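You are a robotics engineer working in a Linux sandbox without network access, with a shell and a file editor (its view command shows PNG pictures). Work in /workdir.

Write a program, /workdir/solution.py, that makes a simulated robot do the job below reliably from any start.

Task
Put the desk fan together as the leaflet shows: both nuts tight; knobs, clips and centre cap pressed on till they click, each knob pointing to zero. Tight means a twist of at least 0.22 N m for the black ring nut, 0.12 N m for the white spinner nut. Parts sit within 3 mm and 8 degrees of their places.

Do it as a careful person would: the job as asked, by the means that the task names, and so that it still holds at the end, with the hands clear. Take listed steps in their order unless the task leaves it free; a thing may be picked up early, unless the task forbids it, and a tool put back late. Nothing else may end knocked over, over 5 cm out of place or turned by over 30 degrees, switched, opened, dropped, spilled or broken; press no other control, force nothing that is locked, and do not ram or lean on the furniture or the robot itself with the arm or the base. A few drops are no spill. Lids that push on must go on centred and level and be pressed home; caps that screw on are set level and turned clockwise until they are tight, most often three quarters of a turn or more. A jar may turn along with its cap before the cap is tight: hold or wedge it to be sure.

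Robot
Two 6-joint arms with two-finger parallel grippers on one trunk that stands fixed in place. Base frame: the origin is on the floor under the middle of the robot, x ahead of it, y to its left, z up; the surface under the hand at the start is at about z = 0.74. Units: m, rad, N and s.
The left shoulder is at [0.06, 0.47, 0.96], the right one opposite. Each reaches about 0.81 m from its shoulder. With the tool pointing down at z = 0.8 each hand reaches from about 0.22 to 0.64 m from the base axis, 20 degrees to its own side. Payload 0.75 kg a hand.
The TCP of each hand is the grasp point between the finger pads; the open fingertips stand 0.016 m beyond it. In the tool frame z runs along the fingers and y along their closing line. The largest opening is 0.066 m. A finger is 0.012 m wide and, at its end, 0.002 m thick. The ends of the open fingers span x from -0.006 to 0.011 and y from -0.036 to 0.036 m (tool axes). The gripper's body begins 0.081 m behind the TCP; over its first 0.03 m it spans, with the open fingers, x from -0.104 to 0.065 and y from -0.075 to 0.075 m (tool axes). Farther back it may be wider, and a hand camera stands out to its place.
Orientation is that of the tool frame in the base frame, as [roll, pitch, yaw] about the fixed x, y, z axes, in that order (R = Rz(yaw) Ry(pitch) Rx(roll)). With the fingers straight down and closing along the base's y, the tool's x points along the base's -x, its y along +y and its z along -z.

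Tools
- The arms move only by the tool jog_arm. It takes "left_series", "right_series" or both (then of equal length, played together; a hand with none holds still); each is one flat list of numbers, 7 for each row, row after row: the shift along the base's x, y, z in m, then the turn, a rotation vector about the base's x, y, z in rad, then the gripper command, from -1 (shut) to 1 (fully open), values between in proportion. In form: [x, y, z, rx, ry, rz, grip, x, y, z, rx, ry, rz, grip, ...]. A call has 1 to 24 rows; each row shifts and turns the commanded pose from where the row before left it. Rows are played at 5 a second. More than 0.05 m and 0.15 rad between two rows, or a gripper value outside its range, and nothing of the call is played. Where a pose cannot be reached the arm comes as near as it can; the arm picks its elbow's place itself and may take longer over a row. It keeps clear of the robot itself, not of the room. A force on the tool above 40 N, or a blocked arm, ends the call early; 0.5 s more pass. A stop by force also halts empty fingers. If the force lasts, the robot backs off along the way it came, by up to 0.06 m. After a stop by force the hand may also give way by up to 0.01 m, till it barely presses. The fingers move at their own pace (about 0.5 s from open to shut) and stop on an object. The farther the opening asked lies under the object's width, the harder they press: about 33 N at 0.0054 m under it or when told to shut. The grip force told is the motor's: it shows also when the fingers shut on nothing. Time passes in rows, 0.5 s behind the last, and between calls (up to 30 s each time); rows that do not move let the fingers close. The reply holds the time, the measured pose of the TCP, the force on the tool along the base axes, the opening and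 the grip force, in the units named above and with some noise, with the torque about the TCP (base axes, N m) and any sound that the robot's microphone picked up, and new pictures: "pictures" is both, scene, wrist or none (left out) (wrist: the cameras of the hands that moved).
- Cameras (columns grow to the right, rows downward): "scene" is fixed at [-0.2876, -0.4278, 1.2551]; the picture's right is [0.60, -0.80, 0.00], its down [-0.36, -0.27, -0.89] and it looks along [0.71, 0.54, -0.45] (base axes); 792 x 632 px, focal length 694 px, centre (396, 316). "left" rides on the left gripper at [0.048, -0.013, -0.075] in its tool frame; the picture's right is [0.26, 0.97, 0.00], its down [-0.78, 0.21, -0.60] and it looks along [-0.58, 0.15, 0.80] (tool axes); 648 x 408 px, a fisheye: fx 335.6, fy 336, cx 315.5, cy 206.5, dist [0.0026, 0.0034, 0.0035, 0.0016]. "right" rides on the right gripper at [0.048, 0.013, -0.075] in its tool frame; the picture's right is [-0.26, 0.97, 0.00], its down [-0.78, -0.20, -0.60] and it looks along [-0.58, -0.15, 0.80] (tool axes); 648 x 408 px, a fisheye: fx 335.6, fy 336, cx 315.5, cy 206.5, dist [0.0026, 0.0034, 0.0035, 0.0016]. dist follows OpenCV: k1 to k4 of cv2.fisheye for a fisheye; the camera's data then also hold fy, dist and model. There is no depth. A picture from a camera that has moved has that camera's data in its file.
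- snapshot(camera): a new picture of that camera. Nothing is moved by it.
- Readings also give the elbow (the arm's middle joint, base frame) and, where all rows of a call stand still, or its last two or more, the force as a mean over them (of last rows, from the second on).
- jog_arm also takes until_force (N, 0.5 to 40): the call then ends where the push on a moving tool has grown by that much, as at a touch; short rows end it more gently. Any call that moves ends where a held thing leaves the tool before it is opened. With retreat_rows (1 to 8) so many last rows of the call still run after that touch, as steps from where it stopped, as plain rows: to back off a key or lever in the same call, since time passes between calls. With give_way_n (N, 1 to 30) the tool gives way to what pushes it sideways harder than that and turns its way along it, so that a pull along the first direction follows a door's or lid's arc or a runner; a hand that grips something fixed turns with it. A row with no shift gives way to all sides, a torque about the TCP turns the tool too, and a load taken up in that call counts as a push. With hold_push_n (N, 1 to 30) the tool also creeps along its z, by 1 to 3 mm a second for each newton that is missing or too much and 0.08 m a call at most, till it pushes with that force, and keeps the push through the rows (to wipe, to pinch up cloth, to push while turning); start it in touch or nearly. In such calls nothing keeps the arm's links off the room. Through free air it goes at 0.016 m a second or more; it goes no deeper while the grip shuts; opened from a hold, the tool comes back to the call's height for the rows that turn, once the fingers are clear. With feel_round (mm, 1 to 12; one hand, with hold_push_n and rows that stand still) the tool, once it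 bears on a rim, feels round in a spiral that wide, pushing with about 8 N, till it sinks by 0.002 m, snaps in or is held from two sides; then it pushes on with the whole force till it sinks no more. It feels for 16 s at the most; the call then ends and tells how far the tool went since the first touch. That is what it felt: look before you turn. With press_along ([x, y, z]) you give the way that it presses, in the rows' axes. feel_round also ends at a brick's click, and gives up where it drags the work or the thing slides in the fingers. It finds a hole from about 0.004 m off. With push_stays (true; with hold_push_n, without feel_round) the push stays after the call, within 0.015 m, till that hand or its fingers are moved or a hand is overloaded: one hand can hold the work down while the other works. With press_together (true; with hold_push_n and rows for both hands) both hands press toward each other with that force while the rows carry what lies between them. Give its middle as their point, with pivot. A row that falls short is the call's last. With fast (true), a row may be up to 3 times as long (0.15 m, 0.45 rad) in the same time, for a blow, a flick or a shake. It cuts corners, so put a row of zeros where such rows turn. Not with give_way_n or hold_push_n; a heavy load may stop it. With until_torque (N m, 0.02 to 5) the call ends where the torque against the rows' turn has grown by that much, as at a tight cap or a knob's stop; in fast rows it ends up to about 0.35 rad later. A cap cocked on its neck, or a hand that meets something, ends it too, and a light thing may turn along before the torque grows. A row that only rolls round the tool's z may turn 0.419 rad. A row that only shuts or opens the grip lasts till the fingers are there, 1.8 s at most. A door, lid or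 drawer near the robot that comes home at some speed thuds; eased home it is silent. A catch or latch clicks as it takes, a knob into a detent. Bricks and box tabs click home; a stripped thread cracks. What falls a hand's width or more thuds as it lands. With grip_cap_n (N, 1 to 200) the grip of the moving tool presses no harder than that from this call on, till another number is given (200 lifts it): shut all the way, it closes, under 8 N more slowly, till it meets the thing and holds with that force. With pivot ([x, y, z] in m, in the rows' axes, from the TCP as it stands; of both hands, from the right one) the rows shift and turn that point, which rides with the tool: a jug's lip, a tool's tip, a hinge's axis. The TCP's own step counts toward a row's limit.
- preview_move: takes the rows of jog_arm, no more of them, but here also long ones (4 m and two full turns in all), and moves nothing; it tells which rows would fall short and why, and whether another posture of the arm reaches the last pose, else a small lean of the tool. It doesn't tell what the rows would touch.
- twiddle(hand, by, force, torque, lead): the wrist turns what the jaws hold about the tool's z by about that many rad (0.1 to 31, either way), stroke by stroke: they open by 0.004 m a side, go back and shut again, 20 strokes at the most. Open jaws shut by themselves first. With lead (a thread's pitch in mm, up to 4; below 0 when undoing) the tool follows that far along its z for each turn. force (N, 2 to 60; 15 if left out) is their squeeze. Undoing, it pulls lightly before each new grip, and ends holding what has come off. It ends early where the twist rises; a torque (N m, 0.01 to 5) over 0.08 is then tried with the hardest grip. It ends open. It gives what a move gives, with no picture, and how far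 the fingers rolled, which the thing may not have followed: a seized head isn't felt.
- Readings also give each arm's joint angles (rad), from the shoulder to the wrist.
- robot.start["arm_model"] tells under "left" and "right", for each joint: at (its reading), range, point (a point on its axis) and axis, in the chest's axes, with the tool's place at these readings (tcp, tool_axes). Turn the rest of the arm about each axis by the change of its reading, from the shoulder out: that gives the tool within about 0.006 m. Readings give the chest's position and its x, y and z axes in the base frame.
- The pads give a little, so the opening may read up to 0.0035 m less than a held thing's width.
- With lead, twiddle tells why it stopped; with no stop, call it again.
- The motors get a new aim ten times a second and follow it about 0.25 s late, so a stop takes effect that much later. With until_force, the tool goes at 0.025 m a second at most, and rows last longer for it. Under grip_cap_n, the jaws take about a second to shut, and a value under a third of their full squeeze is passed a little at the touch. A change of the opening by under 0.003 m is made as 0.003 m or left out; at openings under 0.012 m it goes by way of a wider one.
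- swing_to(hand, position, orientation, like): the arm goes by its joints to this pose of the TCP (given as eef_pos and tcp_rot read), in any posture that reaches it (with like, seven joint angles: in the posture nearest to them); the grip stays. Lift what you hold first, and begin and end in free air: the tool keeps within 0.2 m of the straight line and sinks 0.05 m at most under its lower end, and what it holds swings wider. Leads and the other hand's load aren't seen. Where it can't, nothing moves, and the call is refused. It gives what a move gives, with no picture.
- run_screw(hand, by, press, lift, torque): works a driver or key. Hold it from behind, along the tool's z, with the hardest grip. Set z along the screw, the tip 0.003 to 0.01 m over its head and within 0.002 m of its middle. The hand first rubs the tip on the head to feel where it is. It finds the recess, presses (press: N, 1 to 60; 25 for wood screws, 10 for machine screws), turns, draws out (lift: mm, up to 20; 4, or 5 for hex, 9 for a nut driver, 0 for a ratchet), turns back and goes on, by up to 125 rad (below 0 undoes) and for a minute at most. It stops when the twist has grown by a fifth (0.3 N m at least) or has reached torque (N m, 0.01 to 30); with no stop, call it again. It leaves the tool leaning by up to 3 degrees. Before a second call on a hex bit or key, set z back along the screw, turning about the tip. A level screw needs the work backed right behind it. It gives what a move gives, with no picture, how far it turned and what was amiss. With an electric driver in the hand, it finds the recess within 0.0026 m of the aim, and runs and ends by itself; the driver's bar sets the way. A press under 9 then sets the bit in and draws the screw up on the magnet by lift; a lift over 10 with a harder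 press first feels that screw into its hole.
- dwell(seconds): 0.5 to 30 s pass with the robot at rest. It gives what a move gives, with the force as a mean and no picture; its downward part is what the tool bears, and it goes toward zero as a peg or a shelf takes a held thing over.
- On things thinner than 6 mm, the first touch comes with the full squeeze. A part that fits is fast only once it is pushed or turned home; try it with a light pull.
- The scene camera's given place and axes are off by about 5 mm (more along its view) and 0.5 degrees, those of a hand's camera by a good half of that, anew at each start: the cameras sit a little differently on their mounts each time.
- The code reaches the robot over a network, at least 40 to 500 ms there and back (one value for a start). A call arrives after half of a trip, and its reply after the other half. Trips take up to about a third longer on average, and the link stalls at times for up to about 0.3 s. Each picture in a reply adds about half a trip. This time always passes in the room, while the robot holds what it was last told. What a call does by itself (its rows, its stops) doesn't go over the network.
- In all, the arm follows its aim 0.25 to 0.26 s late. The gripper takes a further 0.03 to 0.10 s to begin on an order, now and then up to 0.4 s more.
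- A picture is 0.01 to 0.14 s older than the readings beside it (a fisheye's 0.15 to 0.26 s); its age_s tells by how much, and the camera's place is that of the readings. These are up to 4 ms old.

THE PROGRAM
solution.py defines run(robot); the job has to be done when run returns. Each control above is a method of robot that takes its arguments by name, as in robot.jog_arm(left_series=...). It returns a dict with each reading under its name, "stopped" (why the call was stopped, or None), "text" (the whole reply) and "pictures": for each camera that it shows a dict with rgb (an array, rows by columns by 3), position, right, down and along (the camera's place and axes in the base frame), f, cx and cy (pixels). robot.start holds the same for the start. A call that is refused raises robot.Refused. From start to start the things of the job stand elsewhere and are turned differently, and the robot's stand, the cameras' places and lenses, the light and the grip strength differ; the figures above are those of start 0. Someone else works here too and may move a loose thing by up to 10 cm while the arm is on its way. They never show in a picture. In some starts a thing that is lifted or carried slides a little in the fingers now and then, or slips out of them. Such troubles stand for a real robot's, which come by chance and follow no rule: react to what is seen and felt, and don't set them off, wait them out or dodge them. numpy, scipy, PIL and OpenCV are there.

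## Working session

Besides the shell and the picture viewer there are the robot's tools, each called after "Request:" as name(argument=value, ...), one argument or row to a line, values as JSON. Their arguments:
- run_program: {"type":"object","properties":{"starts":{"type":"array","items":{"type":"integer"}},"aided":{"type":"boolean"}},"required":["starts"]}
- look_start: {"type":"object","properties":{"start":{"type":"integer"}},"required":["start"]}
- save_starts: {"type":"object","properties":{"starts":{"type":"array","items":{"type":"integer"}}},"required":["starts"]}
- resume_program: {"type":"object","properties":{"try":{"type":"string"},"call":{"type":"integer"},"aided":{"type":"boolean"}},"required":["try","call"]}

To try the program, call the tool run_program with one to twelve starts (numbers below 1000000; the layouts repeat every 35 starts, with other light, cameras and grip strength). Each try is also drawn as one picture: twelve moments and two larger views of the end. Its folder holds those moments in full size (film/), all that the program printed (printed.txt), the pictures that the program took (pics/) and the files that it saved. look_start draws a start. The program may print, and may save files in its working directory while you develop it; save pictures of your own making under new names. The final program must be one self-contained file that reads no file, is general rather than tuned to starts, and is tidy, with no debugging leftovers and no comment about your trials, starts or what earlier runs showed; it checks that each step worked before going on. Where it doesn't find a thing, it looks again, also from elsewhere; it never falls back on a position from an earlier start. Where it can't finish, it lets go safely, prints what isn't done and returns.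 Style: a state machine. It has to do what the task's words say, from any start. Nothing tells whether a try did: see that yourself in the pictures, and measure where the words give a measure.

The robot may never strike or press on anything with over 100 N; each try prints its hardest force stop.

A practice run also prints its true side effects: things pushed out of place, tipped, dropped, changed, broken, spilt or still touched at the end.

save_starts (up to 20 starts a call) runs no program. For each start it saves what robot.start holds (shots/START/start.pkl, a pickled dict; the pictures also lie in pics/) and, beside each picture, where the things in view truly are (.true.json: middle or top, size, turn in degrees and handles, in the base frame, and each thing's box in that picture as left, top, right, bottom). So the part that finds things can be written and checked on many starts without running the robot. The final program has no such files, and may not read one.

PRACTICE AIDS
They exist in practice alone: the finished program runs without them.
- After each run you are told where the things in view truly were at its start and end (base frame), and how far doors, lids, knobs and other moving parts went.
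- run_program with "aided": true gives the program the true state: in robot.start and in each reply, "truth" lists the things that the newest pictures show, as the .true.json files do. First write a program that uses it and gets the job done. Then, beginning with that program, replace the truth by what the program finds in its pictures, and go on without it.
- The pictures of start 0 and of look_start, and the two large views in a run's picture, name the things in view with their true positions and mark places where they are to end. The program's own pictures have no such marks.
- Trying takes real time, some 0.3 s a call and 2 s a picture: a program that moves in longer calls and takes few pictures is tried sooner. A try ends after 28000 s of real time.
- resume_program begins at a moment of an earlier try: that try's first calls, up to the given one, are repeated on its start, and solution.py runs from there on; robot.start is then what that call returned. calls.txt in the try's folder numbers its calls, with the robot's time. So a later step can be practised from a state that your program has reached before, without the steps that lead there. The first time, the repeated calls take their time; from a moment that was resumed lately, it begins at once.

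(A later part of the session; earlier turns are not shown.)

```bash
cd /workdir && cat src/a_geometry.py src/b_shapes.py src/c_view.py
```

```text
import math

import cv2
import numpy as np
from scipy.spatial.transform import Rotation

cv2.setNumThreads(1)

# ----------------------------------------------------------------------------------------------
# Rigid motions.  A pose is a 4 x 4 matrix; lengths are in metres, angles in radians.
# ----------------------------------------------------------------------------------------------

MM = 1e-3
DEG = math.pi / 180
UP = np.array([0.0, 0.0, 1.0])
norm = np.linalg.norm


def unit(v):
    return np.asarray(v, float) / max(norm(v), 1e-12)


def wrap(angle, period=2 * math.pi):
    return (angle + period / 2) % period - period / 2


def heading(v):
    return math.atan2(v[1], v[0])


def along(angle):
    return np.array([math.cos(angle), math.sin(angle), 0.0])


def turn(rotvec):
    return cv2.Rodrigues(np.array(rotvec, float))[0]


def turn_of(rotation):
    return Rotation.from_matrix(rotation).as_rotvec()


def rot_y(angle):
    c, s = math.cos(angle), math.sin(angle)
    return np.array([[c, 0, s], [0, 1, 0], [-s, 0, c]])


def rot_z(angle):
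    c, s = math.cos(angle), math.sin(angle)
    return np.array([[c, -s, 0], [s, c, 0], [0, 0, 1]])


def turn_between(a, b):
    """The shortest turn that takes direction a to direction b."""
    axis = np.cross(a, b)
    return turn(unit(axis) * math.atan2(norm(axis), np.dot(a, b)))


def angle_between(a, b):
    return math.atan2(norm(np.cross(a, b)), np.dot(a, b))


def pose(position=(0, 0, 0), rotation=None):
    result = np.eye(4)
    result[:3, 3] = position
    if rotation is not None:
        result[:3, :3] = rotation
    return result


def inverse(p):
    return pose(-p[:3, :3].T @ p[:3, 3], p[:3, :3].T)


def apply(p, points):
    return np.asarray(points, float) @ p[:3, :3].T + p[:3, 3]


def nudged(p, step):
    """The pose shifted by step[:3] and turned about its own origin by step[3:]."""
    return pose(p[:3, 3] + step[:3], turn(step[3:]) @ p[:3, :3])


def difference(p, q):
    """The step that nudges q to p."""
    return np.r_[p[:3, 3] - q[:3, 3], turn_of(p[:3, :3] @ q[:3, :3].T)]


def yaw_of(p):
    return math.atan2(p[1, 0] - p[0, 1], p[0, 0] + p[1, 1])
from a_geometry import *  # BUILD-DROP

# ----------------------------------------------------------------------------------------------
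# Shapes: a body is a list of solids, each a rounded rectangle drawn out along its own z.
# ----------------------------------------------------------------------------------------------

# What lies on the inner side of an edge.  ANY marks a crease, where either side may be lighter.
ANY, LIGHT, DARK, TEAL, WARM = range(5)


def rounded_outline(a, b, radius, count):
    """Points and outward normals, evenly spread round a rounded rectangle of half sides a, b."""
    core = np.array([a - radius, b - radius])
    arc = radius * math.pi / 2
    lengths = np.array([2 * core[1], arc, 2 * core[0], arc] * 2)
    ends = np.r_[0, np.cumsum(lengths)]
    way = (np.arange(count) + 0.5) / count * ends[-1]
    angle = np.interp(way, ends, np.repeat(np.arange(5), 2)[:9] * math.pi / 2)
    corners = core * [[1, -1], [1, 1], [1, 1], [-1, 1], [-1, 1], [-1, -1], [-1, -1], [1, -1], [1, -1]]
    normals = np.c_[np.cos(angle), np.sin(angle)]
    centres = np.c_[np.interp(way, ends, corners[:, 0]), np.interp(way, ends, corners[:, 1])]
    return centres + radius * normals, normals


def lifted(flat, z):
    return np.c_[flat, np.full(len(flat), z)]


class Solid:
    """Sizes are given in millimetres.  `shows` names the edges that can be seen in a picture:
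    t top outline, c its near part (a crease), b bottom outline, s sides, h top of the hole.
    One that is not solid is a painted mark."""

    def __init__(self, outline, z, look=LIGHT, shows="tcbs", at=None, hole=None, pitch=2.5,
                 solid=True):
        self.outline = np.resize(np.array(outline, float), 3) * MM
        self.hole = None if hole is None else np.resize(np.array(hole, float), 3) * MM
        self.z = np.array(z, float) * MM
        self.look, self.shows, self.solid = look, shows, solid
        self.at = np.eye(4) if at is None else at
        self.to_local = inverse(self.at)
        a, b, radius = self.outline
        count = 4 * max(3, round((4 * (a + b) - 1.72 * radius) / (4 * pitch * MM)))
        self.rim = rounded_outline(a, b, radius, count)
        self.bore = None if hole is None else rounded_outline(*self.hole, count)
        steps = max(2, round((z[1] - z[0]) / pitch))
        self.heights = np.interp((np.arange(steps) + 0.5) / steps, [0, 1], self.z)

    def edges(self, eye):
        """Points, tangents, outward directions, looks and visibility of the edges seen from eye."""
        eye = apply(self.to_local, eye)
        flat, normal = self.rim
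        near = np.einsum("ij,ij->i", eye[:2] - flat, normal) > 0
        tangent = lifted(normal[:, ::-1] * [-1, 1], 0)
        rows = []
        for z, sense, name in ((self.z[1], 1, "t"), (self.z[0], -1, "b")):
            if name in self.shows:
                face_seen = (eye[2] - z) * sense > 0
                crease = near & face_seen & self.solid
                seen = (near & self.solid | face_seen) & (~crease | ("c" in self.shows))
                rows.append((lifted(flat, z), tangent, lifted(normal, sense),
                             np.where(crease, ANY, self.look), seen))
        if "s" in self.shows:
            for side in (1, -1):
                foot, outward = self.contour(eye, side)
                count = len(self.heights)
                rows.append((np.c_[np.tile(foot, (count, 1)), self.heights], np.tile(UP, (count, 1)),
                             np.tile(np.r_[outward, 0], (count, 1)), np.full(count, self.look),
                             np.ones(count, bool)))
        if "h" in self.shows:
            flat, normal = self.bore
            far = np.einsum("ij,ij->i", eye[:2] - flat, normal) < 0
            rows.append((lifted(flat, self.z[1]), lifted(normal[:, ::-1] * [-1, 1], 0), lifted(-normal, 1),
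                         np.full(len(flat), ANY), (~far | ("c" in self.shows)) & (eye[2] > self.z[1])))
        points, tangents, outward, looks, seen = (np.concatenate(column) for column in zip(*rows))
        rotation = self.at[:3, :3].T
        return apply(self.at, points), tangents @ rotation, outward @ rotation, looks, seen

    def contour(self, eye, side):
        """Where a ray from the eye grazes the side wall, and the wall's normal there."""
        radius = self.outline[2]
        corners = (self.outline[:2] - radius) * np.array([[1, 1], [1, -1], [-1, 1], [-1, -1]])
        offset = corners - eye[:2]
        ahead = heading(-eye)
        grazing = (side * wrap(np.arctan2(offset[:, 1], offset[:, 0]) - ahead)
                   + np.arcsin(np.minimum(1, radius / np.maximum(norm(offset, axis=1), 1e-9))))
        best = np.argmax(grazing)
        outward = along(ahead + side * (grazing[best] + math.pi / 2))[:2]
        return corners[best] + radius * outward, outward

    def hides(self, points, eye, margin):
        """Which points lie behind this solid, grown by the margin, as seen from the eye."""
        points, eye = apply(self.to_local, points), apply(self.to_local, eye)
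        ray = eye - points
        rise = np.where(np.abs(ray[:, 2]) < 1e-9, 1e-9, ray[:, 2])
        low, high = (self.z[0] - margin - points[:, 2]) / rise, (self.z[1] + margin - points[:, 2]) / rise
        enter, leave = np.maximum(np.minimum(low, high), 0), np.minimum(np.maximum(low, high), 1)
        first = points[:, :2] + ray[:, :2] * enter[:, None]
        last = points[:, :2] + ray[:, :2] * leave[:, None]
        core, radius = self.outline[:2] - self.outline[2], self.outline[2] + margin
        hit = enter < leave
        across = ray[:, 1::-1] * [1, -1]
        for axis in (across, -across, first - np.clip(first, -core, core), last - np.clip(last, -core, core)):
            nearest = np.minimum((first * axis).sum(1), (last * axis).sum(1))
            hit &= nearest <= np.abs(axis) @ core + max(radius, 1e-5) * norm(axis, axis=1)
        if self.hole is not None:
            core, radius = self.hole[:2] - self.hole[2], max(self.hole[2] - margin, 1e-5)
            hit &= np.maximum(norm(first - np.clip(first, -core, core), axis=1),
                              norm(last - np.clip(last, -core, core), axis=1)) > radius
        return hit


class Wire:
    """A straight edge from one point to another, in millimetres, that hides nothing."""

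    solid, shows = False, "edge"

    def __init__(self, first, last, outward, look, count):
        first, last = np.array(first, float) * MM, np.array(last, float) * MM
        shares = (np.arange(count) + 0.7) / (count + 0.4)
        self.rows = (first + shares[:, None] * (last - first), np.tile(unit(last - first), (count, 1)),
                     np.tile(np.array(outward, float), (count, 1)), np.full(count, look), np.ones(count, bool))

    def edges(self, eye):
        return self.rows


class Body:
    def __init__(self, solids):
        self.solids = list(solids)

    def __add__(self, other):
        return Body(self.solids + other.solids)

    def all_edges(self, eye):
        rows = [solid.edges(eye) for solid in self.solids if solid.shows]
        return [np.concatenate(column) for column in zip(*rows)]

    def hides(self, points, eye, margin):
        hidden = np.zeros(len(points), bool)
        for solid in self.solids:
            if solid.solid:
                hidden |= solid.hides(points, eye, margin)
        return hidden

    def edges(self, eye):
        """The edges in sight from the eye: points, tangents, outward directions and looks."""
        *columns, seen = self.all_edges(eye)
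        seen[seen] = ~self.hides(columns[0][seen], eye, -0.2 * MM)
        return [column[seen] for column in columns]


def placed(x=0.0, y=0.0, z=0.0, rotation=None):
    return pose(np.array([x, y, z], float) * MM, rotation)


def round_about(degrees):
    return pose(rotation=rot_z(degrees * DEG))
from b_shapes import *  # BUILD-DROP

# ----------------------------------------------------------------------------------------------
# Pictures, and the fitting of bodies to their edges.
# ----------------------------------------------------------------------------------------------


class View:
    """One picture with its lens.  Points are given in the camera's frame (right, down, along)."""

    def __init__(self, picture):
        self.rgb = np.asarray(picture["rgb"], np.uint8)
        self.height, self.width = self.rgb.shape[:2]
        axes = np.c_[picture["right"], picture["down"], picture["along"]]
        self.pose = pose(picture["position"], Rotation.from_matrix(axes).as_matrix())
        self.fisheye = picture.get("model") == "fisheye"
        self.focal = np.array([picture["f"], picture.get("fy", picture["f"])], float)
        self.centre = np.array([picture["cx"], picture["cy"]], float) - (0 if self.fisheye else 0.5)
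        self.bend = np.r_[np.asarray(picture.get("dist", np.zeros(4)), float)[3::-1], 1]
        self.smooth = cv2.GaussianBlur(self.rgb.astype(np.float32), (0, 0), 0.7)
        self.free = np.ones((self.height, self.width), bool)

    def project(self, points):
        points = np.asarray(points, float)
        if not self.fisheye:
            return points[..., :2] / np.maximum(points[..., 2:], 1e-6) * self.focal + self.centre
        aside = np.hypot(points[..., :1], points[..., 1:2]) + 1e-12
        angle = np.arctan2(aside, points[..., 2:])
        return points[..., :2] * (angle * np.polyval(self.bend, angle ** 2) / aside) * self.focal + self.centre

    def rays(self, pixels):
        flat = (np.asarray(pixels, float) - self.centre) / self.focal
        bent = np.hypot(flat[..., :1], flat[..., 1:]) + 1e-12
        angle = bent if self.fisheye else np.arctan(bent)
        for _ in range(5 if self.fisheye else 0):
            angle = bent / np.polyval(self.bend, angle ** 2)
        return np.concatenate([flat / bent * np.sin(angle), np.cos(angle)], axis=-1)

    def sees(self, pixels, border=3):
        """Which pixels lie in the picture and are not covered by the hand."""
        column, row = np.round(np.nan_to_num(pixels)).astype(int).T
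        inside = (column >= border) & (column < self.width - border) & (row >= border) & (row < self.height - border)
        return inside & self.free[np.clip(row, 0, self.height - 1), np.clip(column, 0, self.width - 1)]

    def colours(self, pixels):
        pixels = np.asarray(pixels, np.float32)
        grid = pixels.reshape(-1, 1, 2) if pixels.ndim < 3 else pixels.reshape(len(pixels), -1, 2)
        found = cv2.remap(self.smooth, grid, None, cv2.INTER_LINEAR, borderMode=cv2.BORDER_REPLICATE)
        return found.reshape(pixels.shape[:-1] + (3,))


# For each look, the mix of log colours that falls where an edge is crossed from the inside.
FALLING = np.array([[0, 0, 0], [0.2, 0.3, 0.5], [-0.4, -0.4, -0.2], [-1, 0.5, 0.5], [1, 0, -1]], np.float32)


def edge_strength(inner, outer, looks):
    """How strongly the colours on the two sides speak of an edge with that look."""
    mean = (inner + outer).sum(-1) / 6
    strength = norm(inner - outer, axis=-1) / np.sqrt(mean + 12)
    fall = np.einsum("n...c,nc->n...", np.log((inner + 12) / (outer + 12)), FALLING[looks])
    plain = (looks == ANY).reshape((-1,) + (1,) * (fall.ndim - 1))
    return np.where(plain | (fall > 0), strength, 0)


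class Outline:
    """The edges of a body as they should lie in a picture.  `blockers` are (body, pose) pairs."""

    def __init__(self, view, body, where, blockers=()):
        points, tangents, outward, looks = body.edges(inverse(where)[:3, 3])
        points = apply(where, points)
        seen = view.sees(view.project(points))
        for other, other_where in blockers:
            back = inverse(other_where)
            seen[seen] = ~other.hides(apply(back, points[seen]), back[:3, 3], 1.0 * MM)
        self.points, self.looks = points[seen], looks[seen]
        self.pixels = view.project(self.points)
        self.slopes = np.stack([view.project(self.points + 1e-5 * axis) - self.pixels for axis in np.eye(3)], 2) / 1e-5
        tangents, outward = (np.einsum("nij,nj->ni", self.slopes, v[seen] @ where[:3, :3].T) for v in (tangents, outward))
        normals = tangents[:, ::-1] * [1, -1] / np.maximum(norm(tangents, axis=1), 1e-9)[:, None]
        self.normals = normals * np.where((normals * outward).sum(1) < 0, -1, 1)[:, None]

    def __len__(self):
        return len(self.points)

    def profiles(self, view, reach, step=0.5):
        """Offsets along the normals, in pixels, and the edge strength at each."""
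        span = round(1 / step)
        offsets = np.arange(-round(reach / step) - span, round(reach / step) + span + 1) * step
        colours = view.colours(self.pixels[:, None] + offsets[:, None] * self.normals[:, None])
        return offsets[span:-span], edge_strength(colours[:, :-2 * span], colours[:, 2 * span:], self.looks)

    def match(self, view, spread):
        """For each point, how far off the likeliest edge lies along its normal, and how sure that is."""
        offsets, strength = self.profiles(view, 2.5 * spread + 1)
        before, middle, after = strength[:, :-2], strength[:, 1:-1], strength[:, 2:]
        sure = np.where((middle > before) & (middle >= after), middle ** 2 / (middle ** 2 + 1.5), 0)
        best = np.argmax(sure * np.exp(-0.5 * (offsets[1:-1] / (1.5 * spread)) ** 2), axis=1)
        pick = np.arange(len(self)), best
        curve = np.minimum(before[pick] - 2 * middle[pick] + after[pick], -1e-6)
        shift = np.clip(0.5 * (before[pick] - after[pick]) / curve, -1, 1)
        return offsets[1:-1][best] + shift * (offsets[1] - offsets[0]), sure[pick]

    def jacobian(self, origin):
        """How the points move along their normals for a step of the body in the camera's frame."""
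        by_shift = np.einsum("ni,nij->nj", self.normals, self.slopes)
        return np.c_[by_shift, np.cross(self.points - origin, by_shift)]


class Fit:
    """A pose in the camera's frame, its covariance, and the share of the edges that bear it out."""

    def __init__(self, where, covariance=None, support=0.0, count=0):
        self.where, self.covariance, self.support, self.count = where, covariance, support, count


def spread_of(shift, twist, axes=None):
    """Covariance of a pose from standard deviations along the given axes."""
    frame = np.kron(np.eye(2), np.eye(3) if axes is None else axes)
    return frame @ np.diag(np.r_[np.resize(shift, 3), np.resize(twist, 3)] ** 2) @ frame.T


def fit_edges(view, body, where, expected, covariance, blockers=(), spreads=(4, 3, 2, 1.5, 1, 0.8, 0.8)):
    """Draw the body's pose onto the picture's edges, held by what is expected of it."""
    prior = np.linalg.inv(covariance)
    fit = Fit(where, covariance)
    for spread in spreads:
        outline = Outline(view, body, where, blockers)
        if len(outline) < 8:
            return Fit(where, covariance)
        offsets, sure = outline.match(view, spread)
        jacobian = outline.jacobian(where[:3, 3])
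        wanted = difference(expected, where)
        step = np.zeros(6)
        for _ in range(4):
            misses = offsets - jacobian @ step
            weights = sure / (1 + (misses / spread) ** 2) ** 2 / max(spread, 1.0) ** 2
            information = jacobian.T @ (jacobian * weights[:, None]) + prior
            step = np.linalg.solve(information, jacobian.T @ (weights * offsets) + prior @ wanted)
        where = nudged(where, step)
        support = float(np.mean(sure * np.exp(-0.5 * (offsets - jacobian @ step) ** 2)))
        fit = Fit(where, np.linalg.inv(information), support, len(outline))
    return fit


def slide(view, body, where, reach, blockers=()):
    """Search the picture round a pose for the best match of the body's outline, by turning the
    camera.  Returns the score and the pose."""
    outline = Outline(view, body, where, blockers)
    if len(outline) < 8:
        return 0.0, where
    chosen = np.unique(np.linspace(0, len(outline) - 1, 160).astype(int))
    stride = max(1.5, reach / 12)
    line = np.arange(-math.ceil(reach / stride), math.ceil(reach / stride) + 1) * stride
    shifts = np.stack(np.meshgrid(line, line), -1).reshape(-1, 2)
    pixels = outline.pixels[chosen, None] + shifts
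    across = outline.normals[chosen, None] * (0.6 + 0.6 * stride)
    strength = edge_strength(view.colours(pixels - across), view.colours(pixels + across), outline.looks[chosen])
    scores = (strength ** 2 / (strength ** 2 + 6)).mean(0)
    best = np.argmax(scores)
    middle = outline.pixels.mean(0)
    swing = turn_between(view.rays(middle), view.rays(middle + shifts[best]))
    return float(scores[best]), pose(rotation=swing) @ where
```

```bash
cd /workdir && cat src/d_fingers.py src/e_parts.py
```

```text
from c_view import *  # BUILD-DROP

# ----------------------------------------------------------------------------------------------
# The fingers as the hand's camera sees them.  Millimetres in the tool frame; y counts outward
# from the pad.
# ----------------------------------------------------------------------------------------------

TIP_X = 2.5
TIP_Z = 16.0
FINGER_HULLS = (
    [(4.8, -0.1, 16), (-4.8, -0.1, 16), (4.8, 2.2, 16), (-4.8, 2.2, 16),
     (17, 4.5, -40), (16.3, 26.2, -40), (-25, 5.5, -40), (-25, 26, -40)],
    [(x, y, z) for y in (5.5, 26) for x, z in ((17, -38), (21, -40.5), (23.5, -46), (23.5, -52), (21.5, -57), (17, -61),
                                               (17, -80), (-29, -80), (-29, -52), (-25, -40))],
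)


def finger_points(points, side, gap):
    return (np.array(points, float) + [TIP_X, gap / MM / 2, 0]) * [1, side, 1]


def open_fingers(gap):
    """The outlines of both fingers near their tips."""
    wires = []
    for side in (1, -1):
        near, far, outer, outer_root, far_root = finger_points(
            [(4.82, -0.09, TIP_Z), (-4.82, -0.09, TIP_Z), (4.82, 2.16, TIP_Z), (14.18, 21.86, -30), (-17.8, 3.53, -20)],
            side, gap)
        wires += [Wire(outer, outer_root, (0, side, 0.3), DARK, 30), Wire(far, far_root, (-1, 0, 0), DARK, 30),
                  Wire(far, near, (0, 0, 1), DARK, 10)]
    return Body(wires)


def mask_fingers(view, mount, gap):
    """Mark the pixels that the fingers cover."""
    covered = np.zeros(view.free.shape, np.uint8)
    shares = np.linspace(0, 1, 7)[:, None, None, None]
    for side in (1, -1):
        for hull in FINGER_HULLS:
            corners = apply(inverse(mount), finger_points(hull, side, gap) * MM)
            pixels = view.project(corners[:, None] * shares + corners * (1 - shares)).reshape(-1, 2)
            cv2.fillConvexPoly(covered, cv2.convexHull(np.round(pixels).astype(np.int32)), 1)
    view.free = cv2.dilate(covered, np.ones((5, 5), np.uint8)) == 0


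def fit_mount(view, given, gap):
    """The camera's true place on the hand, from the open fingers in its picture."""
    expected = inverse(given)
    covariance = spread_of((3 * MM, 3 * MM, 6 * MM), 0.3 * DEG)
    lever = np.eye(6)
    lever[:3, 3:] = np.cross(np.eye(3), expected[:3, 3]).T
    covariance = lever @ covariance @ lever.T
    starts = [nudged(expected, np.array([0, down, depth, 0, 0, 0]) * MM) for down in (-2, 2) for depth in (-6, 0, 6)]
    fits = [fit_edges(view, open_fingers(gap), start, expected, covariance, spreads=(10, 8, 6, 4, 3, 2, 1, 0.7, 0.7))
            for start in starts]
    best = max(fits, key=lambda fit: fit.support)
    return inverse(best.where), best.support
from d_fingers import *  # BUILD-DROP

# ----------------------------------------------------------------------------------------------
# The parts of the fan.  Each has its origin in the middle of its underside and z along its axis;
# the stand's origin is under the motor's axis, with the knobs toward -y.
# ----------------------------------------------------------------------------------------------

TAB_RADIUS = 84.3
TAB_ANGLES = (45, 135, 225, 315)
KNOB_X, KNOB_Y = 32.0, -66.0


def stand_body():
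    solids = [Solid((62.1, 72.1, 22.5), (0, 20.8), shows="tc", at=placed(0, -22), pitch=4),
              Solid((62, 72, 22.4), (1, 18), ANY, "b", placed(0, -22), pitch=8),
              Solid(26.9, (45.9, 87.8)),
              Solid((12.6, 12.6, 0.3), (87.8, 93.1), ANY, "tc"),
              Solid(9.9, (93.1, 106.4), ANY, "tc"),
              Solid(2.8, (106.4, 144), ANY, "ts")]
    for side in (-1, 1):
        solids += [Solid(2.85, (22, 30.5), ANY, "s", placed(side * KNOB_X, KNOB_Y), pitch=1.5),
                   Solid((3.2, 9.9, 0.5), (22, 71.3), ANY, "tcs", placed(side * 31.3, 0), pitch=4),
                   Solid(7.55, (34.6, 39.1), TEAL, "tbs", placed(0, 0, 62.5, rot_y(side * 90 * DEG)))]
        for vent in (rot_z(angle * DEG) for angle in range(0, 360, 20)):
            solids.append(Wire(vent @ (27, side * 1.2, 54), vent @ (27, side * 1.2, 72), vent @ (0, side, 0), DARK, 4))
    return Body(solids)


def white_guard_body():
    solids = [Solid(76.6, (26, 36.3), shows="tcbsh", hole=71.9, pitch=4),
              Solid(27.2, (0, 5.2), shows="tch", hole=(13.2, 13.2, 0.2))]
    for tab in map(round_about, TAB_ANGLES):
        solids += [Solid((9.4, 7, 2), (32, 36.5), shows="t", at=tab @ placed(82.3)),
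                   Solid(2.4, (36.5, 48.9), ANY, "ts", tab @ placed(TAB_RADIUS))]
    return Body(solids)


def teal_guard_body():
    solids = [Solid(76.5, (0, 6), TEAL, "bs", hole=72.5, pitch=4),
              Solid(21.7, (30, 33.2), TEAL, "t"),
              Solid(9.8, (33.2, 43.5), ANY, "tc")]
    for tab in map(round_about, TAB_ANGLES):
        solids += [Solid((9.4, 6.9, 2), (0, 4.7), TEAL, "tb", tab @ placed(82.3)),
                   Solid(3.8, (0, 4.7), ANY, "hc", tab @ placed(TAB_RADIUS), hole=2.8, solid=False)]
    return Body(solids)


def propeller_body():
    blade = np.array([(16.1, -13.6, 3.5), (25.9, -25.4, 2.8), (35.8, -33.4, 2.8), (44.2, -33.5, 3.8),
                      (52.9, -28.6, 5.2), (62.0, -11.5, 8.3), (62.8, 6.1, 10.9), (56.7, 22.2, 13.5),
                      (49.1, 30.4, 14.9), (41.0, 32.5, 16.0), (30.9, 28.3, 16.6), (17.2, 13.9, 15.8)])
    solids = [Solid(15.1, (0, 20), ANY, "tch", hole=3.0, pitch=1.5)]
    for angle in (0, 120, 240):
        corners = blade @ rot_z(angle * DEG).T
        solids += [Wire(a, b, np.cross(b - a, UP), WARM, 4) for a, b in zip(corners, corners[1:])]
    return Body(solids)


def knob_body(look):
    return Body([Solid(13.1, (0, 13.7), look, "tbs", pitch=1.5),
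                 Solid((1.2, 5.1, 0.1), (15.9, 16), LIGHT, "t", placed(0, 5.9), pitch=0.8, solid=False)])


def lid_body(radius, height, *marks):
    return Body([Solid(radius, (0, height), LIGHT, "t", pitch=1.5),
                 Solid(radius, (0, height - 1), ANY, "bs", pitch=1.5), *marks])


BODIES = {
    "stand": stand_body(),
    "speed knob": knob_body(DARK),
    "timer knob": knob_body(WARM),
    "white guard": white_guard_body(),
    "ring nut": Body([Solid(20.1, (0, 9.8), DARK, "tbsh", hole=11.1, pitch=1.5)]),
    "spacer": Body([Solid(8.05, (0, 8.3), WARM, "tcbsh", hole=3.0, pitch=1)]),
    "propeller": propeller_body(),
    "spinner nut": lid_body(12.1, 13.5),
    "teal guard": teal_guard_body(),
    "clip": Body([Solid(6.35, (0, 11.4), DARK, "tbs", pitch=1)]),
    "cap": lid_body(19.1, 12.7, Solid(13.95, (13.9, 14), DARK, "t", pitch=2, solid=False),
                    Solid(12.15, (13.9, 14), LIGHT, "t", pitch=2, solid=False)),
}
```

```bash
cd /workdir && cat src/f_arm.py
```

```text
from e_parts import *  # BUILD-DROP

# ----------------------------------------------------------------------------------------------
# One arm: its linkage, what its readings miss, and moves that allow for the joints' friction.
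# Joints: waist, shoulder, elbow, forearm roll, wrist pitch, wrist twist.
# ----------------------------------------------------------------------------------------------

UPPER_ARM, ELBOW_STEP, FOREARM, HAND_LENGTH = 0.3, 0.05955, 0.3, 0.2
ELBOW_REACH, ELBOW_LEAD = math.hypot(UPPER_ARM, ELBOW_STEP), math.atan2(ELBOW_STEP, UPPER_ARM)
JOINT_RANGE = np.array([(-2.6, -1.2, ELBOW_LEAD + 0.24, -2.0, 0.3, -2.95), (2.6, 1.15, 2.75, 2.0, 2.1, 2.95)])
DOWN = np.diag([-1.0, 1.0, -1.0])
FULL_GAP = 0.066
WRIST_DROOP = 0.007
JOINT_STIFFNESS = np.array([57.0, 240.0, 220.0, 30.0, 37.0, 10.0])
SHOULDER, TWIST = np.eye(6)[[1, 5]]


class Setback(Exception):
    """A step did not go as planned."""


def turns_about(axis, angles):
    first, second = (axis + 1) % 3, (axis + 2) % 3
    result = np.zeros(np.shape(angles) + (3, 3))
    result[..., axis, axis] = 1
    result[..., first, first] = result[..., second, second] = np.cos(angles)
    result[..., second, first], result[..., first, second] = np.sin(angles), -np.sin(angles)
    return result


def linkage(shoulder, joints):
    """The tool's poses and the elbow's places for joint angles."""
    q = np.moveaxis(np.asarray(joints, float), -1, 0)
    upper = turns_about(2, q[0]) @ turns_about(1, q[1])
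    lower = upper @ turns_about(1, q[2])
    elbow = shoulder + upper @ np.array([ELBOW_STEP, 0, UPPER_ARM])
    tool = np.zeros(q[0].shape + (4, 4))
    tool[..., :3, :3] = lower @ turns_about(2, q[3]) @ turns_about(1, q[4]) @ turns_about(2, q[5])
    tool[..., :3, 3] = elbow + lower[..., 2] * FOREARM + tool[..., :3, 2] * HAND_LENGTH
    tool[..., 3, 3] = 1
    return tool, elbow


def joint_angles(shoulder, tool):
    """The joint angles for the tool's poses; the elbow comes out straight beyond the reach."""
    x, y, z = np.moveaxis(tool[..., :3, 3] - tool[..., :3, 2] * HAND_LENGTH - shoulder, -1, 0)
    square = x ** 2 + y ** 2 + z ** 2
    bend = np.arccos(np.clip((square - ELBOW_REACH ** 2 - FOREARM ** 2) / (2 * ELBOW_REACH * FOREARM), -1, 1))
    waist = np.arctan2(y, x)
    slope = np.arctan2(np.hypot(x, y), z) - np.arctan2(FOREARM * np.sin(bend), ELBOW_REACH + FOREARM * np.cos(bend))
    wrist = np.swapaxes(turns_about(2, waist) @ turns_about(1, slope + bend), -1, -2) @ tool[..., :3, :3]
    return np.stack([waist, slope - ELBOW_LEAD, bend + ELBOW_LEAD, np.arctan2(wrist[..., 1, 2], wrist[..., 0, 2]),
                     np.arccos(np.clip(wrist[..., 2, 2], -1, 1)), np.arctan2(wrist[..., 2, 1], -wrist[..., 2, 0])], -1)


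def wrist_droop(joints):
    """How far the hand's weight turns the wrist beyond its readings."""
    slope, roll, pitch = joints[..., 1] + joints[..., 2], joints[..., 3], joints[..., 4]
    droop = np.zeros(np.shape(joints))
    droop[..., 3] = -np.sin(slope) * np.sin(pitch) * np.sin(roll)
    droop[..., 4] = np.sin(slope) * np.cos(pitch) * np.cos(roll) + np.cos(slope) * np.sin(pitch)
    return droop * WRIST_DROOP


def friction_lag(joints):
    """How far each joint's command stands from it after a move toward lesser and greater angles."""
    forearm = FOREARM * math.sin(joints[1] + joints[2])
    reach = ELBOW_REACH * math.sin(joints[1] + ELBOW_LEAD) + forearm
    sag = np.array([0, -39 * reach, -34 * forearm, 0, 0, 0])
    band = np.array([2, max(35 * reach - 2.5, 4), 7, 3, 3.2, 2.4])
    return (sag - band) * 1e-3, (sag + band) * 1e-3


def hand_turn(yaw, lean):
    """Fingers down, the camera looking toward the yaw, and the tips swung that way by the lean."""
    return turns_about(2, yaw) @ turns_about(1, -np.asarray(lean)) @ DOWN


def straight(first, last, count):
    step = difference(last, first)
    return np.array([nudged(first, step * (k + 1) / count) for k in range(count)])


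class Link:
    """The robot, with its latest readings."""

    def __init__(self, robot):
        self.robot, self.latest = robot, robot.start

    def call(self, control, **arguments):
        try:
            reply = getattr(self.robot, control)(**arguments)
        except self.robot.Refused as refusal:
            raise Setback(f"{control} was refused: {refusal}")
        if "left_eef_pos" in reply:
            self.latest = reply
        return reply


class Arm:
    def __init__(self, link, name):
        self.link, self.name = link, name
        self.side = 1 if name == "left" else -1
        start = link.robot.start
        self.shoulder = np.array(start["arm_model"][name]["point"][1]) + np.round(start["chest position"], 3)
        self.errors = np.r_[np.zeros(8), 4 * MM]
        self.mount = inverse(self.read_pose()) @ View(start["pictures"][name]).pose
        self.aim = joint_angles(self.shoulder, pose(self.reading("eef_pos") + 7 * MM * UP, DOWN))
        self.opening = FULL_GAP

    def reading(self, name):
        return np.array(self.link.latest[f"{self.name}_{name}"], float)

    def read_pose(self):
        return pose(self.reading("eef_pos"), Rotation.from_euler("xyz", self.reading("tcp_rot")).as_matrix())

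    @property
    def joints(self):
        return joint_angles(self.shoulder, self.read_pose())

    @property
    def gap(self):
        return float(self.reading("finger_gap"))

    @property
    def grip_command(self):
        return float(np.clip(2 * self.opening / FULL_GAP - 1, -1, 1))

    @property
    def tool(self):
        return self.tool_at(self.joints)

    def tool_at(self, joints, errors=None):
        """Where the tool truly is at these readings."""
        errors = self.errors if errors is None else errors
        return linkage(self.shoulder + errors[6:], joints + errors[:6] + wrist_droop(joints))[0]

    def joints_for(self, tool):
        joints = joint_angles(self.shoulder + self.errors[6:], tool)
        joints = joints - self.errors[:6] - wrist_droop(joints)
        joints[..., 5] = wrap(joints[..., 5])
        return joints

    def slack(self, joints):
        """How far the joints are from their nearest limit."""
        return np.minimum(joints - JOINT_RANGE[0], JOINT_RANGE[1] - joints).min(-1)

    def rows_to(self, aims, pace):
        """Rows that take the command through these joint angles, at most `pace` metres each."""
        rows, here = [], self.aim
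        for aim in aims:
            for count in range(1, 200):
                tools = linkage(self.shoulder, np.linspace(here, aim, count + 1))[0]
                steps = np.array([difference(b, a) for a, b in zip(tools, tools[1:])])
                if norm(steps[:, :3], axis=1).max() <= pace and norm(steps[:, 3:], axis=1).max() <= 0.145:
                    break
            rows += [[*map(float, step), self.grip_command] for step in steps]
            here = aim
        return rows

    def play(self, aims, pace=0.04, rest=0, look=False, **options):
        """Send the command through joint angles, then rest for so many rows."""
        rows = self.rows_to(list(aims) + [aims[-1]] * rest, pace)
        batches = np.array_split(rows, math.ceil(len(rows) / 24))
        for number, batch in enumerate(batches, 1):
            pictures = {"pictures": "wrist"} if look and number == len(batches) else {}
            reply = self.link.call("jog_arm", **{f"{self.name}_series": batch.ravel().tolist()}, **pictures, **options)
            if reply["stopped"]:
                self.aim = self.joints
                return reply
        self.aim = np.array(aims[-1])
        return reply

    def lead(self, path):
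        """Commands that bring the joints along a path although friction holds each one back, and
        the way that each joint goes last."""
        aims, here, ahead, ways = [], self.joints, self.aim - self.joints, np.zeros(6)
        for joints in path:
            moving = np.abs(joints - here) > 1.2e-3
            ways = np.where(moving, np.sign(joints - here), ways)
            if not aims:
                aims.append(here + np.choose(ways.astype(int) + 1, np.insert(friction_lag(here), 1, ahead, 0)))
            here = np.where(moving, joints, here)
            aims.append(here + np.choose(ways.astype(int) + 1, np.insert(friction_lag(here), 1, ahead, 0)))
        return aims, ways

    def follow(self, path, free=True, **options):
        """Go along a path of joint angles.  Where the hand comes to rest in free air, that tells
        where its command truly stands."""
        aims, ways = self.lead(path)
        reply = self.play(aims, **options)
        if free and options.get("rest") and not reply["stopped"]:
            low, high = friction_lag(self.joints)
            ahead = self.aim - self.joints
            self.aim += 0.5 * (np.choose(ways.astype(int) + 1, [low, np.clip(ahead, low, high), high]) - ahead)
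        return reply

    def line(self, first, last):
        """Joint angles along a straight move of the tool."""
        step = difference(last, first)
        count = math.ceil(max(norm(step[:3]) / 0.03, norm(step[3:]) / 0.13, 1))
        return list(self.joints_for(straight(first, last, count)))

    def move(self, target, **options):
        return self.follow(self.line(self.tool, target), **options)

    def rates(self, joints, held):
        """How a frame that rides with the tool moves with each joint."""
        here = self.tool_at(joints) @ held
        return np.array([difference(tool @ held, here) for tool in self.tool_at(joints + 1e-6 * np.eye(6))]).T / 1e-6

    def settle(self, target, held=np.eye(4), tolerance=0.5 * MM, height=1.2 * MM, lever=0.02):
        """Bring a frame that rides with the tool onto the target.  The wrist does the fine part,
        which leaves the friction of the big joints undisturbed."""
        for _ in range(7):
            miss = difference(target, self.tool @ held)
            if norm(miss[:2]) > 3.5 * MM or abs(miss[2]) > height or norm(miss[3:]) > 1.5 * DEG:
                self.move(target @ inverse(held), rest=1, pace=0.012)
            elif math.hypot(*miss[:2], miss[5] * lever) > tolerance:
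                step = np.linalg.solve(self.rates(self.joints, held)[[0, 1, 5], 3:], miss[[0, 1, 5]])
                self.follow([self.joints + np.r_[0, 0, 0, step]], rest=1)
            else:
                break

    def relax(self, **options):
        """Take the command back to where the hand is, so that it presses on nothing."""
        return self.play([self.joints + np.mean(friction_lag(self.joints), 0)], pace=0.01, **options)

    def bear(self, held, force, rest=2, **options):
        """Push straight down with the held frame, with this force beyond the shoulder's friction."""
        joints = self.joints
        low, high = friction_lag(joints)
        load = self.rates(joints, held)[2] * -force / JOINT_STIFFNESS
        return self.play([joints + np.where(SHOULDER * force > 0, high, (low + high) / 2) + load], pace=0.005, rest=rest,
                         **options)

    def feel(self, held, push=4, width=3):
        """Feel round for the hole.  The command creeps meanwhile; the load tells where to."""
        reply = self.play([self.aim], rest=1, hold_push_n=push, feel_round=width, press_along=[0, 0, -1])
        if not reply["stopped"]:
            load = self.rates(self.joints, held)[:3].T @ -self.reading("contact_force") / JOINT_STIFFNESS
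            self.aim = self.joints + np.mean(friction_lag(self.joints), 0) + load
        return reply

    def roll(self, angle, rest=1, **options):
        """Turn the last joint alone."""
        count = math.ceil(abs(angle) / 0.4)
        step = linkage(self.shoulder, self.aim)[0][:3, 2] * angle / max(count, 1)
        rows = [[0, 0, 0, *step, self.grip_command]] * count + [[0] * 6 + [self.grip_command]] * rest
        reply = self.link.call("jog_arm", **{f"{self.name}_series": np.ravel(rows).tolist()}, **options)
        self.aim = self.joints if reply["stopped"] else self.aim + TWIST * angle
        return reply

    def grip(self, opening, rest=2, **options):
        self.opening = opening
        return self.play([self.aim], rest=rest, **options)

    def view(self, reply):
        view = View(reply["pictures"][self.name])
        view.joints, view.tool = self.joints, self.tool
        view.pose = view.tool @ self.mount
        mask_fingers(view, self.mount, self.gap)
        return view

    def look(self):
        return self.view(self.link.call("snapshot", camera=self.name))
```

```bash
cd /workdir && cat dev/xp.py dev/base.py dev/show.py
```

```text
"""experiment harness (aided)"""
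import sys; sys.path.insert(0,'/workdir/dev'); sys.path.insert(0,'/workdir/src')
from base import Rec, extra, truth, load
from f_arm import *
from scipy.optimize import least_squares
import pickle, os
np.set_printoptions(precision=2,suppress=True,linewidth=200)
NAMES={'stand':('desk fan stand',(0,-22,72)),'white guard':('small white guard',(0,0,24.5)),'teal guard':('small teal guard',(0,0,22)),'propeller':('small orange propeller',(5.5,1.5,10)),
 'spacer':('hub spacer',(0,0,4.2)),'speed knob':('black speed knob',(0,0,8)),'timer knob':('red timer knob',(0,0,8)),'ring nut':('black ring nut',(0,0,5)),'spinner nut':('white spinner nut',(0,0,7.3)),'clip':('rim clip',(0,0,6.3)),'cap':('centre cap',(0,0,7))}
U=np.array([1e3]*3+[57.3]*3)
class X:
    def __init__(s,robot):
        s.robot=Rec(robot)
        if len(robot.start.get('pictures') or {})<3:
            d=pickle.load(open(f'/workdir/shots/{start_no()%35}/start.pkl','rb')); d.pop('truth',None); robot.start=s.robot.start={**d,**robot.start,'pictures':d['pictures']}
        s.link=Link(s.robot); s.arms={h:Arm(s.link,h) for h in('left','right')}; s.T={}; s.note(robot.start)
        call=s.link.call
        def c(control,**kw):
            r=call(control,**kw); s.note(r); return r
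        s.link.call=c
    def note(s,r):
        for k,(n,c) in NAMES.items():
            t=truth(r,n)
            if t: s.T[k]=t
    def tp(s,k,i=0):
        t=s.T[k][i]; R=rot_z(t['yaw']*DEG); return pose(np.array(t['centre'])-R@np.array(NAMES[k][1])*MM,R)
    def say(s,a,t='',*keys):
        r=s.link.latest; T=a.tool
        print(f"[{s.robot.n}] {t} t={r['time_s']} p={T[:3,3]*1e3} F={r[a.name+'_contact_force']} M={r[a.name+'_torque']} gap={a.gap*1e3:.1f} gf={r[a.name+'_gripper_force']} {extra(r)}")
        for k in keys: print('     ',k,[(t['centre'],t['yaw'],t['tilt']) for t in s.T[k]])
    def tt(s,a,*keys):
        s.link.call('snapshot',camera=a.name); print('     ',*[(k,[(t['centre'],t['yaw'],t['tilt']) for t in s.T[k]]) for k in keys])
    def travel(s,a,target,z=0.985,**kw):
        def raised(T):
            T=T.copy(); T[2,3]=max(T[2,3],z)
            for i in range(60):
                if a.joints_for(T)[2]>JOINT_RANGE[0,2]+0.05: break
                T[:2,3]-=unit(T[:2,3]-a.shoulder[:2])*0.003
            return T
        here=a.tool; A_,B=raised(here),raised(target)
        assert a.slack(a.joints_for(target))>-0.05,a.joints_for(target)
        r=a.follow(a.line(here,A_)+[a.joints_for(B)]+a.line(B,target),**{'rest':2,**kw})
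        if r['stopped']: s.say(a,'STOP in travel')
        return r
    def park(s,a): s.travel(a,pose([0.28,0.42*a.side,1.02],DOWN),rest=0)
    def settle(s,a,target,held=np.eye(4),quiet=True,**kw):
        n=s.robot.n; a.settle(target,held,**kw)
        if not quiet: print('   settle',s.robot.n-n,difference(target,a.tool@held)*U)
    def both(s,a,k,held,S,stack,seat,t='',sd=(.0015,.0015,.0015,.04,.04,.04),v=None,reach=0):
        v=v or a.look(); kf=s.fit(v,k,a.tool@held,sd,blockers=[(stack,inverse(v.pose)@S)])
        f=s.fit(v,stack,S,(.003,.003,.002,.01,.01,.03),blockers=[(BODIES[k],kf.where)],reach=reach)
        print('  ',t,'dS',difference(f.world,S)*U,round(f.support,2),f.count,'part-seat',difference(kf.world,f.world@seat)*U,round(kf.support,2),kf.count,[(t['centre'],t['yaw'],t['tilt']) for t in s.T[k]][:1])
        return f.world,inverse(a.tool)@kf.world
    def fit(s,v,k,W,sd=(.003,.003,.001,.003,.003,.05),reach=0,blockers=(),spreads=(4,3,2,1.5,1,.8,.8)):
        w=inverse(v.pose)@W; b=BODIES[k] if isinstance(k,str) else k; w2=slide(v,b,w,reach,blockers)[1] if reach else w
        f=fit_edges(v,b,w2,w,spread_of(sd[:3],sd[3:],v.pose[:3,:3].T),blockers,spreads); f.world=v.pose@f.where; return f
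    def view_pose(s,a,target,dist,yaw,lean,look=(-0.35,0.14,0.92)):
        R=hand_turn(yaw,lean); l=unit(np.array(look)*[1,a.side,1]); return pose(np.array(target)-R@(l*dist+a.mount[:3,3]),R)
    def calibrate(s):
        S=s.tp('stand'); S[2,3]=0.748
        for a in s.arms.values(): s.park(a)
        for a in s.arms.values():
            r=s.travel(a,pose([0.42,0.2*a.side,0.97],DOWN),look=True)
            a.mount,sup=fit_mount(View(r['pictures'][a.name]),a.mount,a.gap); O=[]
            az=heading(S[:3,3]-a.shoulder)
            for dist,dy,lean in((.27,0,.2),(.27,-.9,.1),(.27,.9,.1),(.33,0,.55),(.27,-.5,.45),(.27,.5,.45),(.26,1.5,0),(.26,-1.5,0),(.33,0,.1)):
                T=s.view_pose(a,S[:3,3]+[0,0,.06],dist,az+dy,lean)
                if a.slack(a.joints_for(T))<0 or T[2,3]<0.93: continue
                v=a.view(s.travel(a,T,z=0.95,look=True)); w=slide(v,BODIES['stand'],inverse(v.pose)@S,45)[1]
                f=fit_edges(v,BODIES['stand'],w,w,spread_of(0.012,0.06),spreads=(6,4,4,3,2,1.5,1,.8))
                if f.support>0.55: O.append((v.joints,f))
            def res(x): return np.concatenate([x[:6]/.04,(x[6:]-[0,0,.004])/.002]+[np.linalg.cholesky(np.linalg.inv(f.covariance+spread_of(0.0003,0.002))).T@difference(inverse(a.tool_at(q,x)@a.mount)@S,f.where) for q,f in O])
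            o=least_squares(res,np.zeros(9),x_scale=.01); a.errors=o.x; print(a.name,'mount',round(sup,2),len(O),'errors',o.x[:6]/DEG,o.x[6:]*1e3,round(o.cost))
            s.park(a)
    def save(s,name): pickle.dump((s.T,{h:{k:v for k,v in a.__dict__.items() if k!='link'} for h,a in s.arms.items()},getattr(s,'keep',None)),open(f'/workdir/view/{name}.pkl','wb')); print('saved',name,'at call',s.robot.n)
    def load(s,name,resync=False):
        s.T,d,s.keep=pickle.load(open(f'/workdir/view/{name}.pkl','rb'))
        for h,a in s.arms.items():
            a.__dict__.update(d[h])
            if resync: a.aim=a.joints+np.mean(friction_lag(a.joints),0)
        s.note(s.robot.start)
    def fingers(s,a): return ()
    def hover(s,a,G,h): return pose([0,0,h])@G
    def pick(s,a,k,W,G,opening,h=0.035,blockers=(),sd=(.004,.004,.001,.003,.003,.1),lift=0.03,hover=0.012):
        """G: tool pose in the part frame"""
        a.opening=opening
        v=a.view(s.travel(a,pose([0,0,h])@W@G,look=True)); f=s.fit(v,k,W,sd,reach=20,blockers=blockers)
        print('  refit',k,difference(f.world,W)*U,round(f.support,2),f.count); W=f.world
        s.settle(a,pose([0,0,hover])@W@G,height=.003,quiet=False); a.move(W@G,rest=1,pace=0.012); s.settle(a,W@G,tolerance=.001,quiet=False)
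        before=inverse(a.tool)@W
        v=a.view(a.grip(0,rest=3,look=True)); s.say(a,'shut')
        v=a.view(a.move(pose([0,0,lift])@a.tool,rest=2,look=True,pace=0.02))
        f=s.fit(v,k,a.tool@before,(.002,.002,.002,.03,.03,.05)); held=inverse(a.tool)@f.world
        print('  inhand',difference(held,before)*U,round(f.support,2),f.count,'held',held[:3,3]*1e3)
        return held
    def screw(s,a,k,S,st,z,grip_z,width,light,tight,way=1,n=12):
        """z: height of the nut's underside over the stand's origin"""
        for i in range(n):
            a.grip(width+0.012,rest=1,grip_cap_n=200); a.relax(); r=a.roll(-way*2.7-a.joints[5],rest=2,pictures='wrist'); v=a.view(r)
            f=s.fit(v,st,S,(.003,.003,.002,.01,.01,.05),blockers=[(BODIES[k],inverse(v.pose)@S@pose([0,0,z]))]); S=f.world
            g=s.fit(v,k,S@pose([0,0,z]),(.0004,.0004,.001,.003,.003,.001),blockers=[(st,f.where)]); d=inverse(S)@g.world; z=d[2,3]
            T=pose(g.world[:3,3]+S[:3,2]*(grip_z+.016),turn_between(a.tool[:3,2],-S[:3,2])@a.tool[:3,:3]); c=s.robot.n; a.settle(T,tolerance=.0006,height=.0012); c=s.robot.n-c
            e=difference(T,a.tool)*U; a.grip(0,rest=2,grip_cap_n=light); a.bear(np.eye(4),1.5,rest=0); q=a.joints[5]
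            r=a.roll(way*5.3,until_torque=0.08); s.link.call('snapshot',camera=a.name)
            print(f'stroke z={z*1e3:.1f} sup {f.support:.2f} {g.support:.2f} settle {c}',e[:5],f'by {a.joints[5]-q:.2f} t={r["time_s"]}',(a.tool-T)[:3,3]*1e3,r[a.name+'_torque'],r[a.name+'_gripper_force'],extra(r)[:40],*[(t['centre'],t['yaw']) for t in s.T[k]+s.T['stand']])
            if r['stopped']: break
            z-=0.0008
        a.grip(0,rest=2,grip_cap_n=200); a.bear(np.eye(4),6,rest=1)
        for i in range(8):
            m=way*a.reading('torque')[2]; s.link.call('snapshot',camera=a.name); print('  tighten',round(a.joints[5],3),m,extra(s.link.latest),*[(t['centre'],t['yaw']) for t in s.T[k]+s.T['stand']])
            if m>=tight: break
            a.roll(way*np.clip((tight+0.05-m)/7,0.01,0.05),rest=1)
        a.relax(); a.grip(width+0.012)
        return S
    def thread(s,a,k,held,S,st,entry,yaw,sd=(.001,.001,.001,.02,.02,.001),clear=0.156,name=None,depth=0.004,feel=True):
        seat=pose([0,0,entry],rot_z(yaw)); T=lambda h:pose([0,0,h])@S@seat; h=max(clear-entry,0.012)
        v=a.view(s.travel(a,T(h)@inverse(held),z=0.97,look=True)); S,held=s.both(a,k,held,S,st,seat,'high',v=v,reach=10,sd=sd)
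        s.settle(a,T(0.004),held,height=.002,tolerance=.001,quiet=False); S,held=s.both(a,k,held,S,st,seat,'low',sd=sd)
        s.settle(a,T(0.003),held,height=.0015,tolerance=.0005,quiet=False)
        if name: s.keep=(S,held,seat); s.save(name)
        a.move(T(-depth)@inverse(held),free=False,rest=1,pace=.003); e=difference(a.tool@held,T(0))*U; s.say(a,'plain'); print(e)
        if e[2]>-depth*500 and feel:
            a.feel(held); s.say(a,'feel'); print(difference(a.tool@held,T(0))*U)
        return s.both(a,k,held,S,st,seat,'in',sd=sd)+(seat,)
def start_no(): return int(os.getcwd().split('start')[-1])

def moved(body,at):
    import copy
    out=[]
    for so in body.solids:
        so=copy.copy(so)
        if isinstance(so,Wire): so.rows=(apply(at,so.rows[0]),so.rows[1]@at[:3,:3].T,so.rows[2]@at[:3,:3].T,*so.rows[3:])
        else: so.at=at@so.at; so.to_local=inverse(so.at)
        out.append(so)
    return Body(out)
def top_grip(z,yaw,lean=0,x=0,y=0): return pose([x,y,z],hand_turn(yaw,lean))@pose([-.0025,0,-.016])
import numpy as np, pickle, time, os, cv2
from scipy.spatial.transform import Rotation as Rot
def Rx(a): return Rot.from_euler('x',a).as_matrix()
def Ry(a): return Rot.from_euler('y',a).as_matrix()
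def Rz(a): return Rot.from_euler('z',a).as_matrix()
DOWN=np.diag([-1.,1,-1])
SIDE={'left':1,'right':-1}
def shoulder(h): return np.array([0.06,0.47*SIDE[h],0.96])
def rot(r,h): return Rot.from_euler('xyz',r[h+'_tcp_rot']).as_matrix()
def pos(r,h): return np.array(r[h+'_eef_pos'])
def eul(R): return [float(a) for a in Rot.from_matrix(R).as_euler('xyz')]
def reach(h,p,R): return np.linalg.norm(p-R[:,2]*0.2-shoulder(h))
def campos(h): return np.array([0.048,-0.013*SIDE[h],-0.075])
class Rec:
    """records every call"""
    def __init__(s,robot):
        s.robot=robot; s.start=robot.start; s.Refused=robot.Refused; s.n=0; s.t0=time.time()
        s.f=open('rec.pkl','wb'); s.tag=''
        pickle.dump(('start',{},robot.start,''),s.f)
    def __getattr__(s,name):
        def call(**kw):
            t=time.time()
            r=getattr(s.robot,name)(**kw)
            s.n+=1; r['_real']=time.time()-t
            pickle.dump((name,kw,r,s.tag),s.f); s.f.flush()
            return r
        return call
def load(run):
    out=[]
    with open(os.path.join(run,'rec.pkl'),'rb') as f:
        while True:
            try: out.append(pickle.load(f))
            except EOFError: return out
def view_pose(h,target,dist,az,tilt,look=(-0.45,0.0,0.89)):
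    R=Rz(az)@Ry(-tilt)@DOWN
    l=np.array(look,float); l[1]=0.14*SIDE[h]; l/=np.linalg.norm(l)
    return np.array(target)-R@(l*dist+campos(h)),R
def rotvec(R): return Rot.from_matrix(R).as_rotvec()
def expm(v): return Rot.from_rotvec(v).as_matrix()
def extra(r):
    skip=('time_s','left_','right_','chest','stops so','left joints','right joints')
    return ' | '.join(l for l in r['text'].split('\n') if not l.startswith(skip))
class A:
    last=None
    def __init__(s,robot,h):
        s.robot=robot; s.h=h; s.g=1.0
        A.last=robot.start
    @property
    def p(s): return pos(A.last,s.h)
    @property
    def R(s): return rot(A.last,s.h)
    @property
    def F(s): return np.array(A.last[s.h+'_contact_force'])
    @property
    def gap(s): return A.last[s.h+'_finger_gap']
    def say(s,t=''):
        r=A.last;h=s.h
        print(f"[{s.robot.n}] {t} t={r['time_s']} p={r[h+'_eef_pos']} rot={np.round(rotvec(s.R@DOWN),3)} F={r[h+'_contact_force']} M={r[h+'_torque']} gap={r[h+'_finger_gap']} gf={r[h+'_gripper_force']} {extra(r)}")
    def jog(s,d=(0,0,0),w=(0,0,0),n=None,g=None,still=0,step=0.03,**kw):
        d=np.array(d,float); w=np.array(w,float)
        if g is not None: s.g=g
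        if n is None: n=int(max(1,np.ceil(np.linalg.norm(d)/step),np.ceil(np.linalg.norm(w)/0.14)))
        while n>0:
            k=min(n,24-still); 
            rows=[*map(float,d/n),*map(float,w/n),s.g]*k+([0,0,0,0,0,0,s.g]*still if k==n else [])
            d=d-d/n*k; w=w-w/n*k; n-=k
            A.last=s.robot.jog_arm(**{s.h+'_series':rows},**kw)
            if A.last['stopped']: break
        return A.last
    def to(s,p,R=None,tol=0.001,it=3,**kw):
        R=s.R if R is None else R
        for i in range(it):
            d=np.array(p)-s.p; w=rotvec(R@s.R.T)
            if np.linalg.norm(d)<tol and np.linalg.norm(w)<0.015: break
            s.jog(d,w,**kw)
            if A.last['stopped']: break
        return A.last
    def swing(s,p,R,**kw):
        A.last=s.robot.swing_to(hand=s.h,position=[float(x) for x in p],orientation=eul(R),**kw); return A.last
    def snap(s,cam=None):
        r=s.robot.snapshot(camera=cam or s.h); return r
    def call(s,name,**kw):
        A.last=getattr(s.robot,name)(**kw); return A.last
def gv(gap): return float(np.clip(gap/0.066*2-1,-1,1))
def truth(r,name): return [t for t in r.get('truth',[]) if t['name']==name]
import sys; sys.path.insert(0,'/workdir/dev')
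from base import *
def pics(run):
    out=[]
    for i,(n,kw,r,tag) in enumerate(load(run)):
        for c,p in (r.get('pictures') or {}).items(): out.append((i,c,p,tag))
    return out
def grid(ims,cols,fn,scale=1.0):
    h=max(i.shape[0] for i in ims); w=max(i.shape[1] for i in ims)
    ims=[np.pad(i,((0,h-i.shape[0]),(0,w-i.shape[1]),(0,0))) for i in ims]
    while len(ims)%cols: ims.append(ims[0]*0)
    g=np.vstack([np.hstack(ims[k:k+cols]) for k in range(0,len(ims),cols)])
    if scale!=1: g=cv2.resize(g,None,fx=scale,fy=scale,interpolation=cv2.INTER_CUBIC if scale>1 else cv2.INTER_AREA)
    cv2.imwrite(fn,g)
def lab(p,t,flip=False):
    im=p['rgb'][:,:,::-1]
    if flip: im=im[::-1,::-1]
    im=im.copy(); cv2.putText(im,t,(4,14),0,0.5,(0,255,255),1); return im
if __name__=='__main__':
    run=sys.argv[1]; sel=[int(a) for a in sys.argv[4:]]
    P=pics(run)
    grid([lab(p,f'{i} {t}',c!='scene') for i,c,p,t in P if i in sel],int(sys.argv[2]),'view/a.jpg',float(sys.argv[3]))
```

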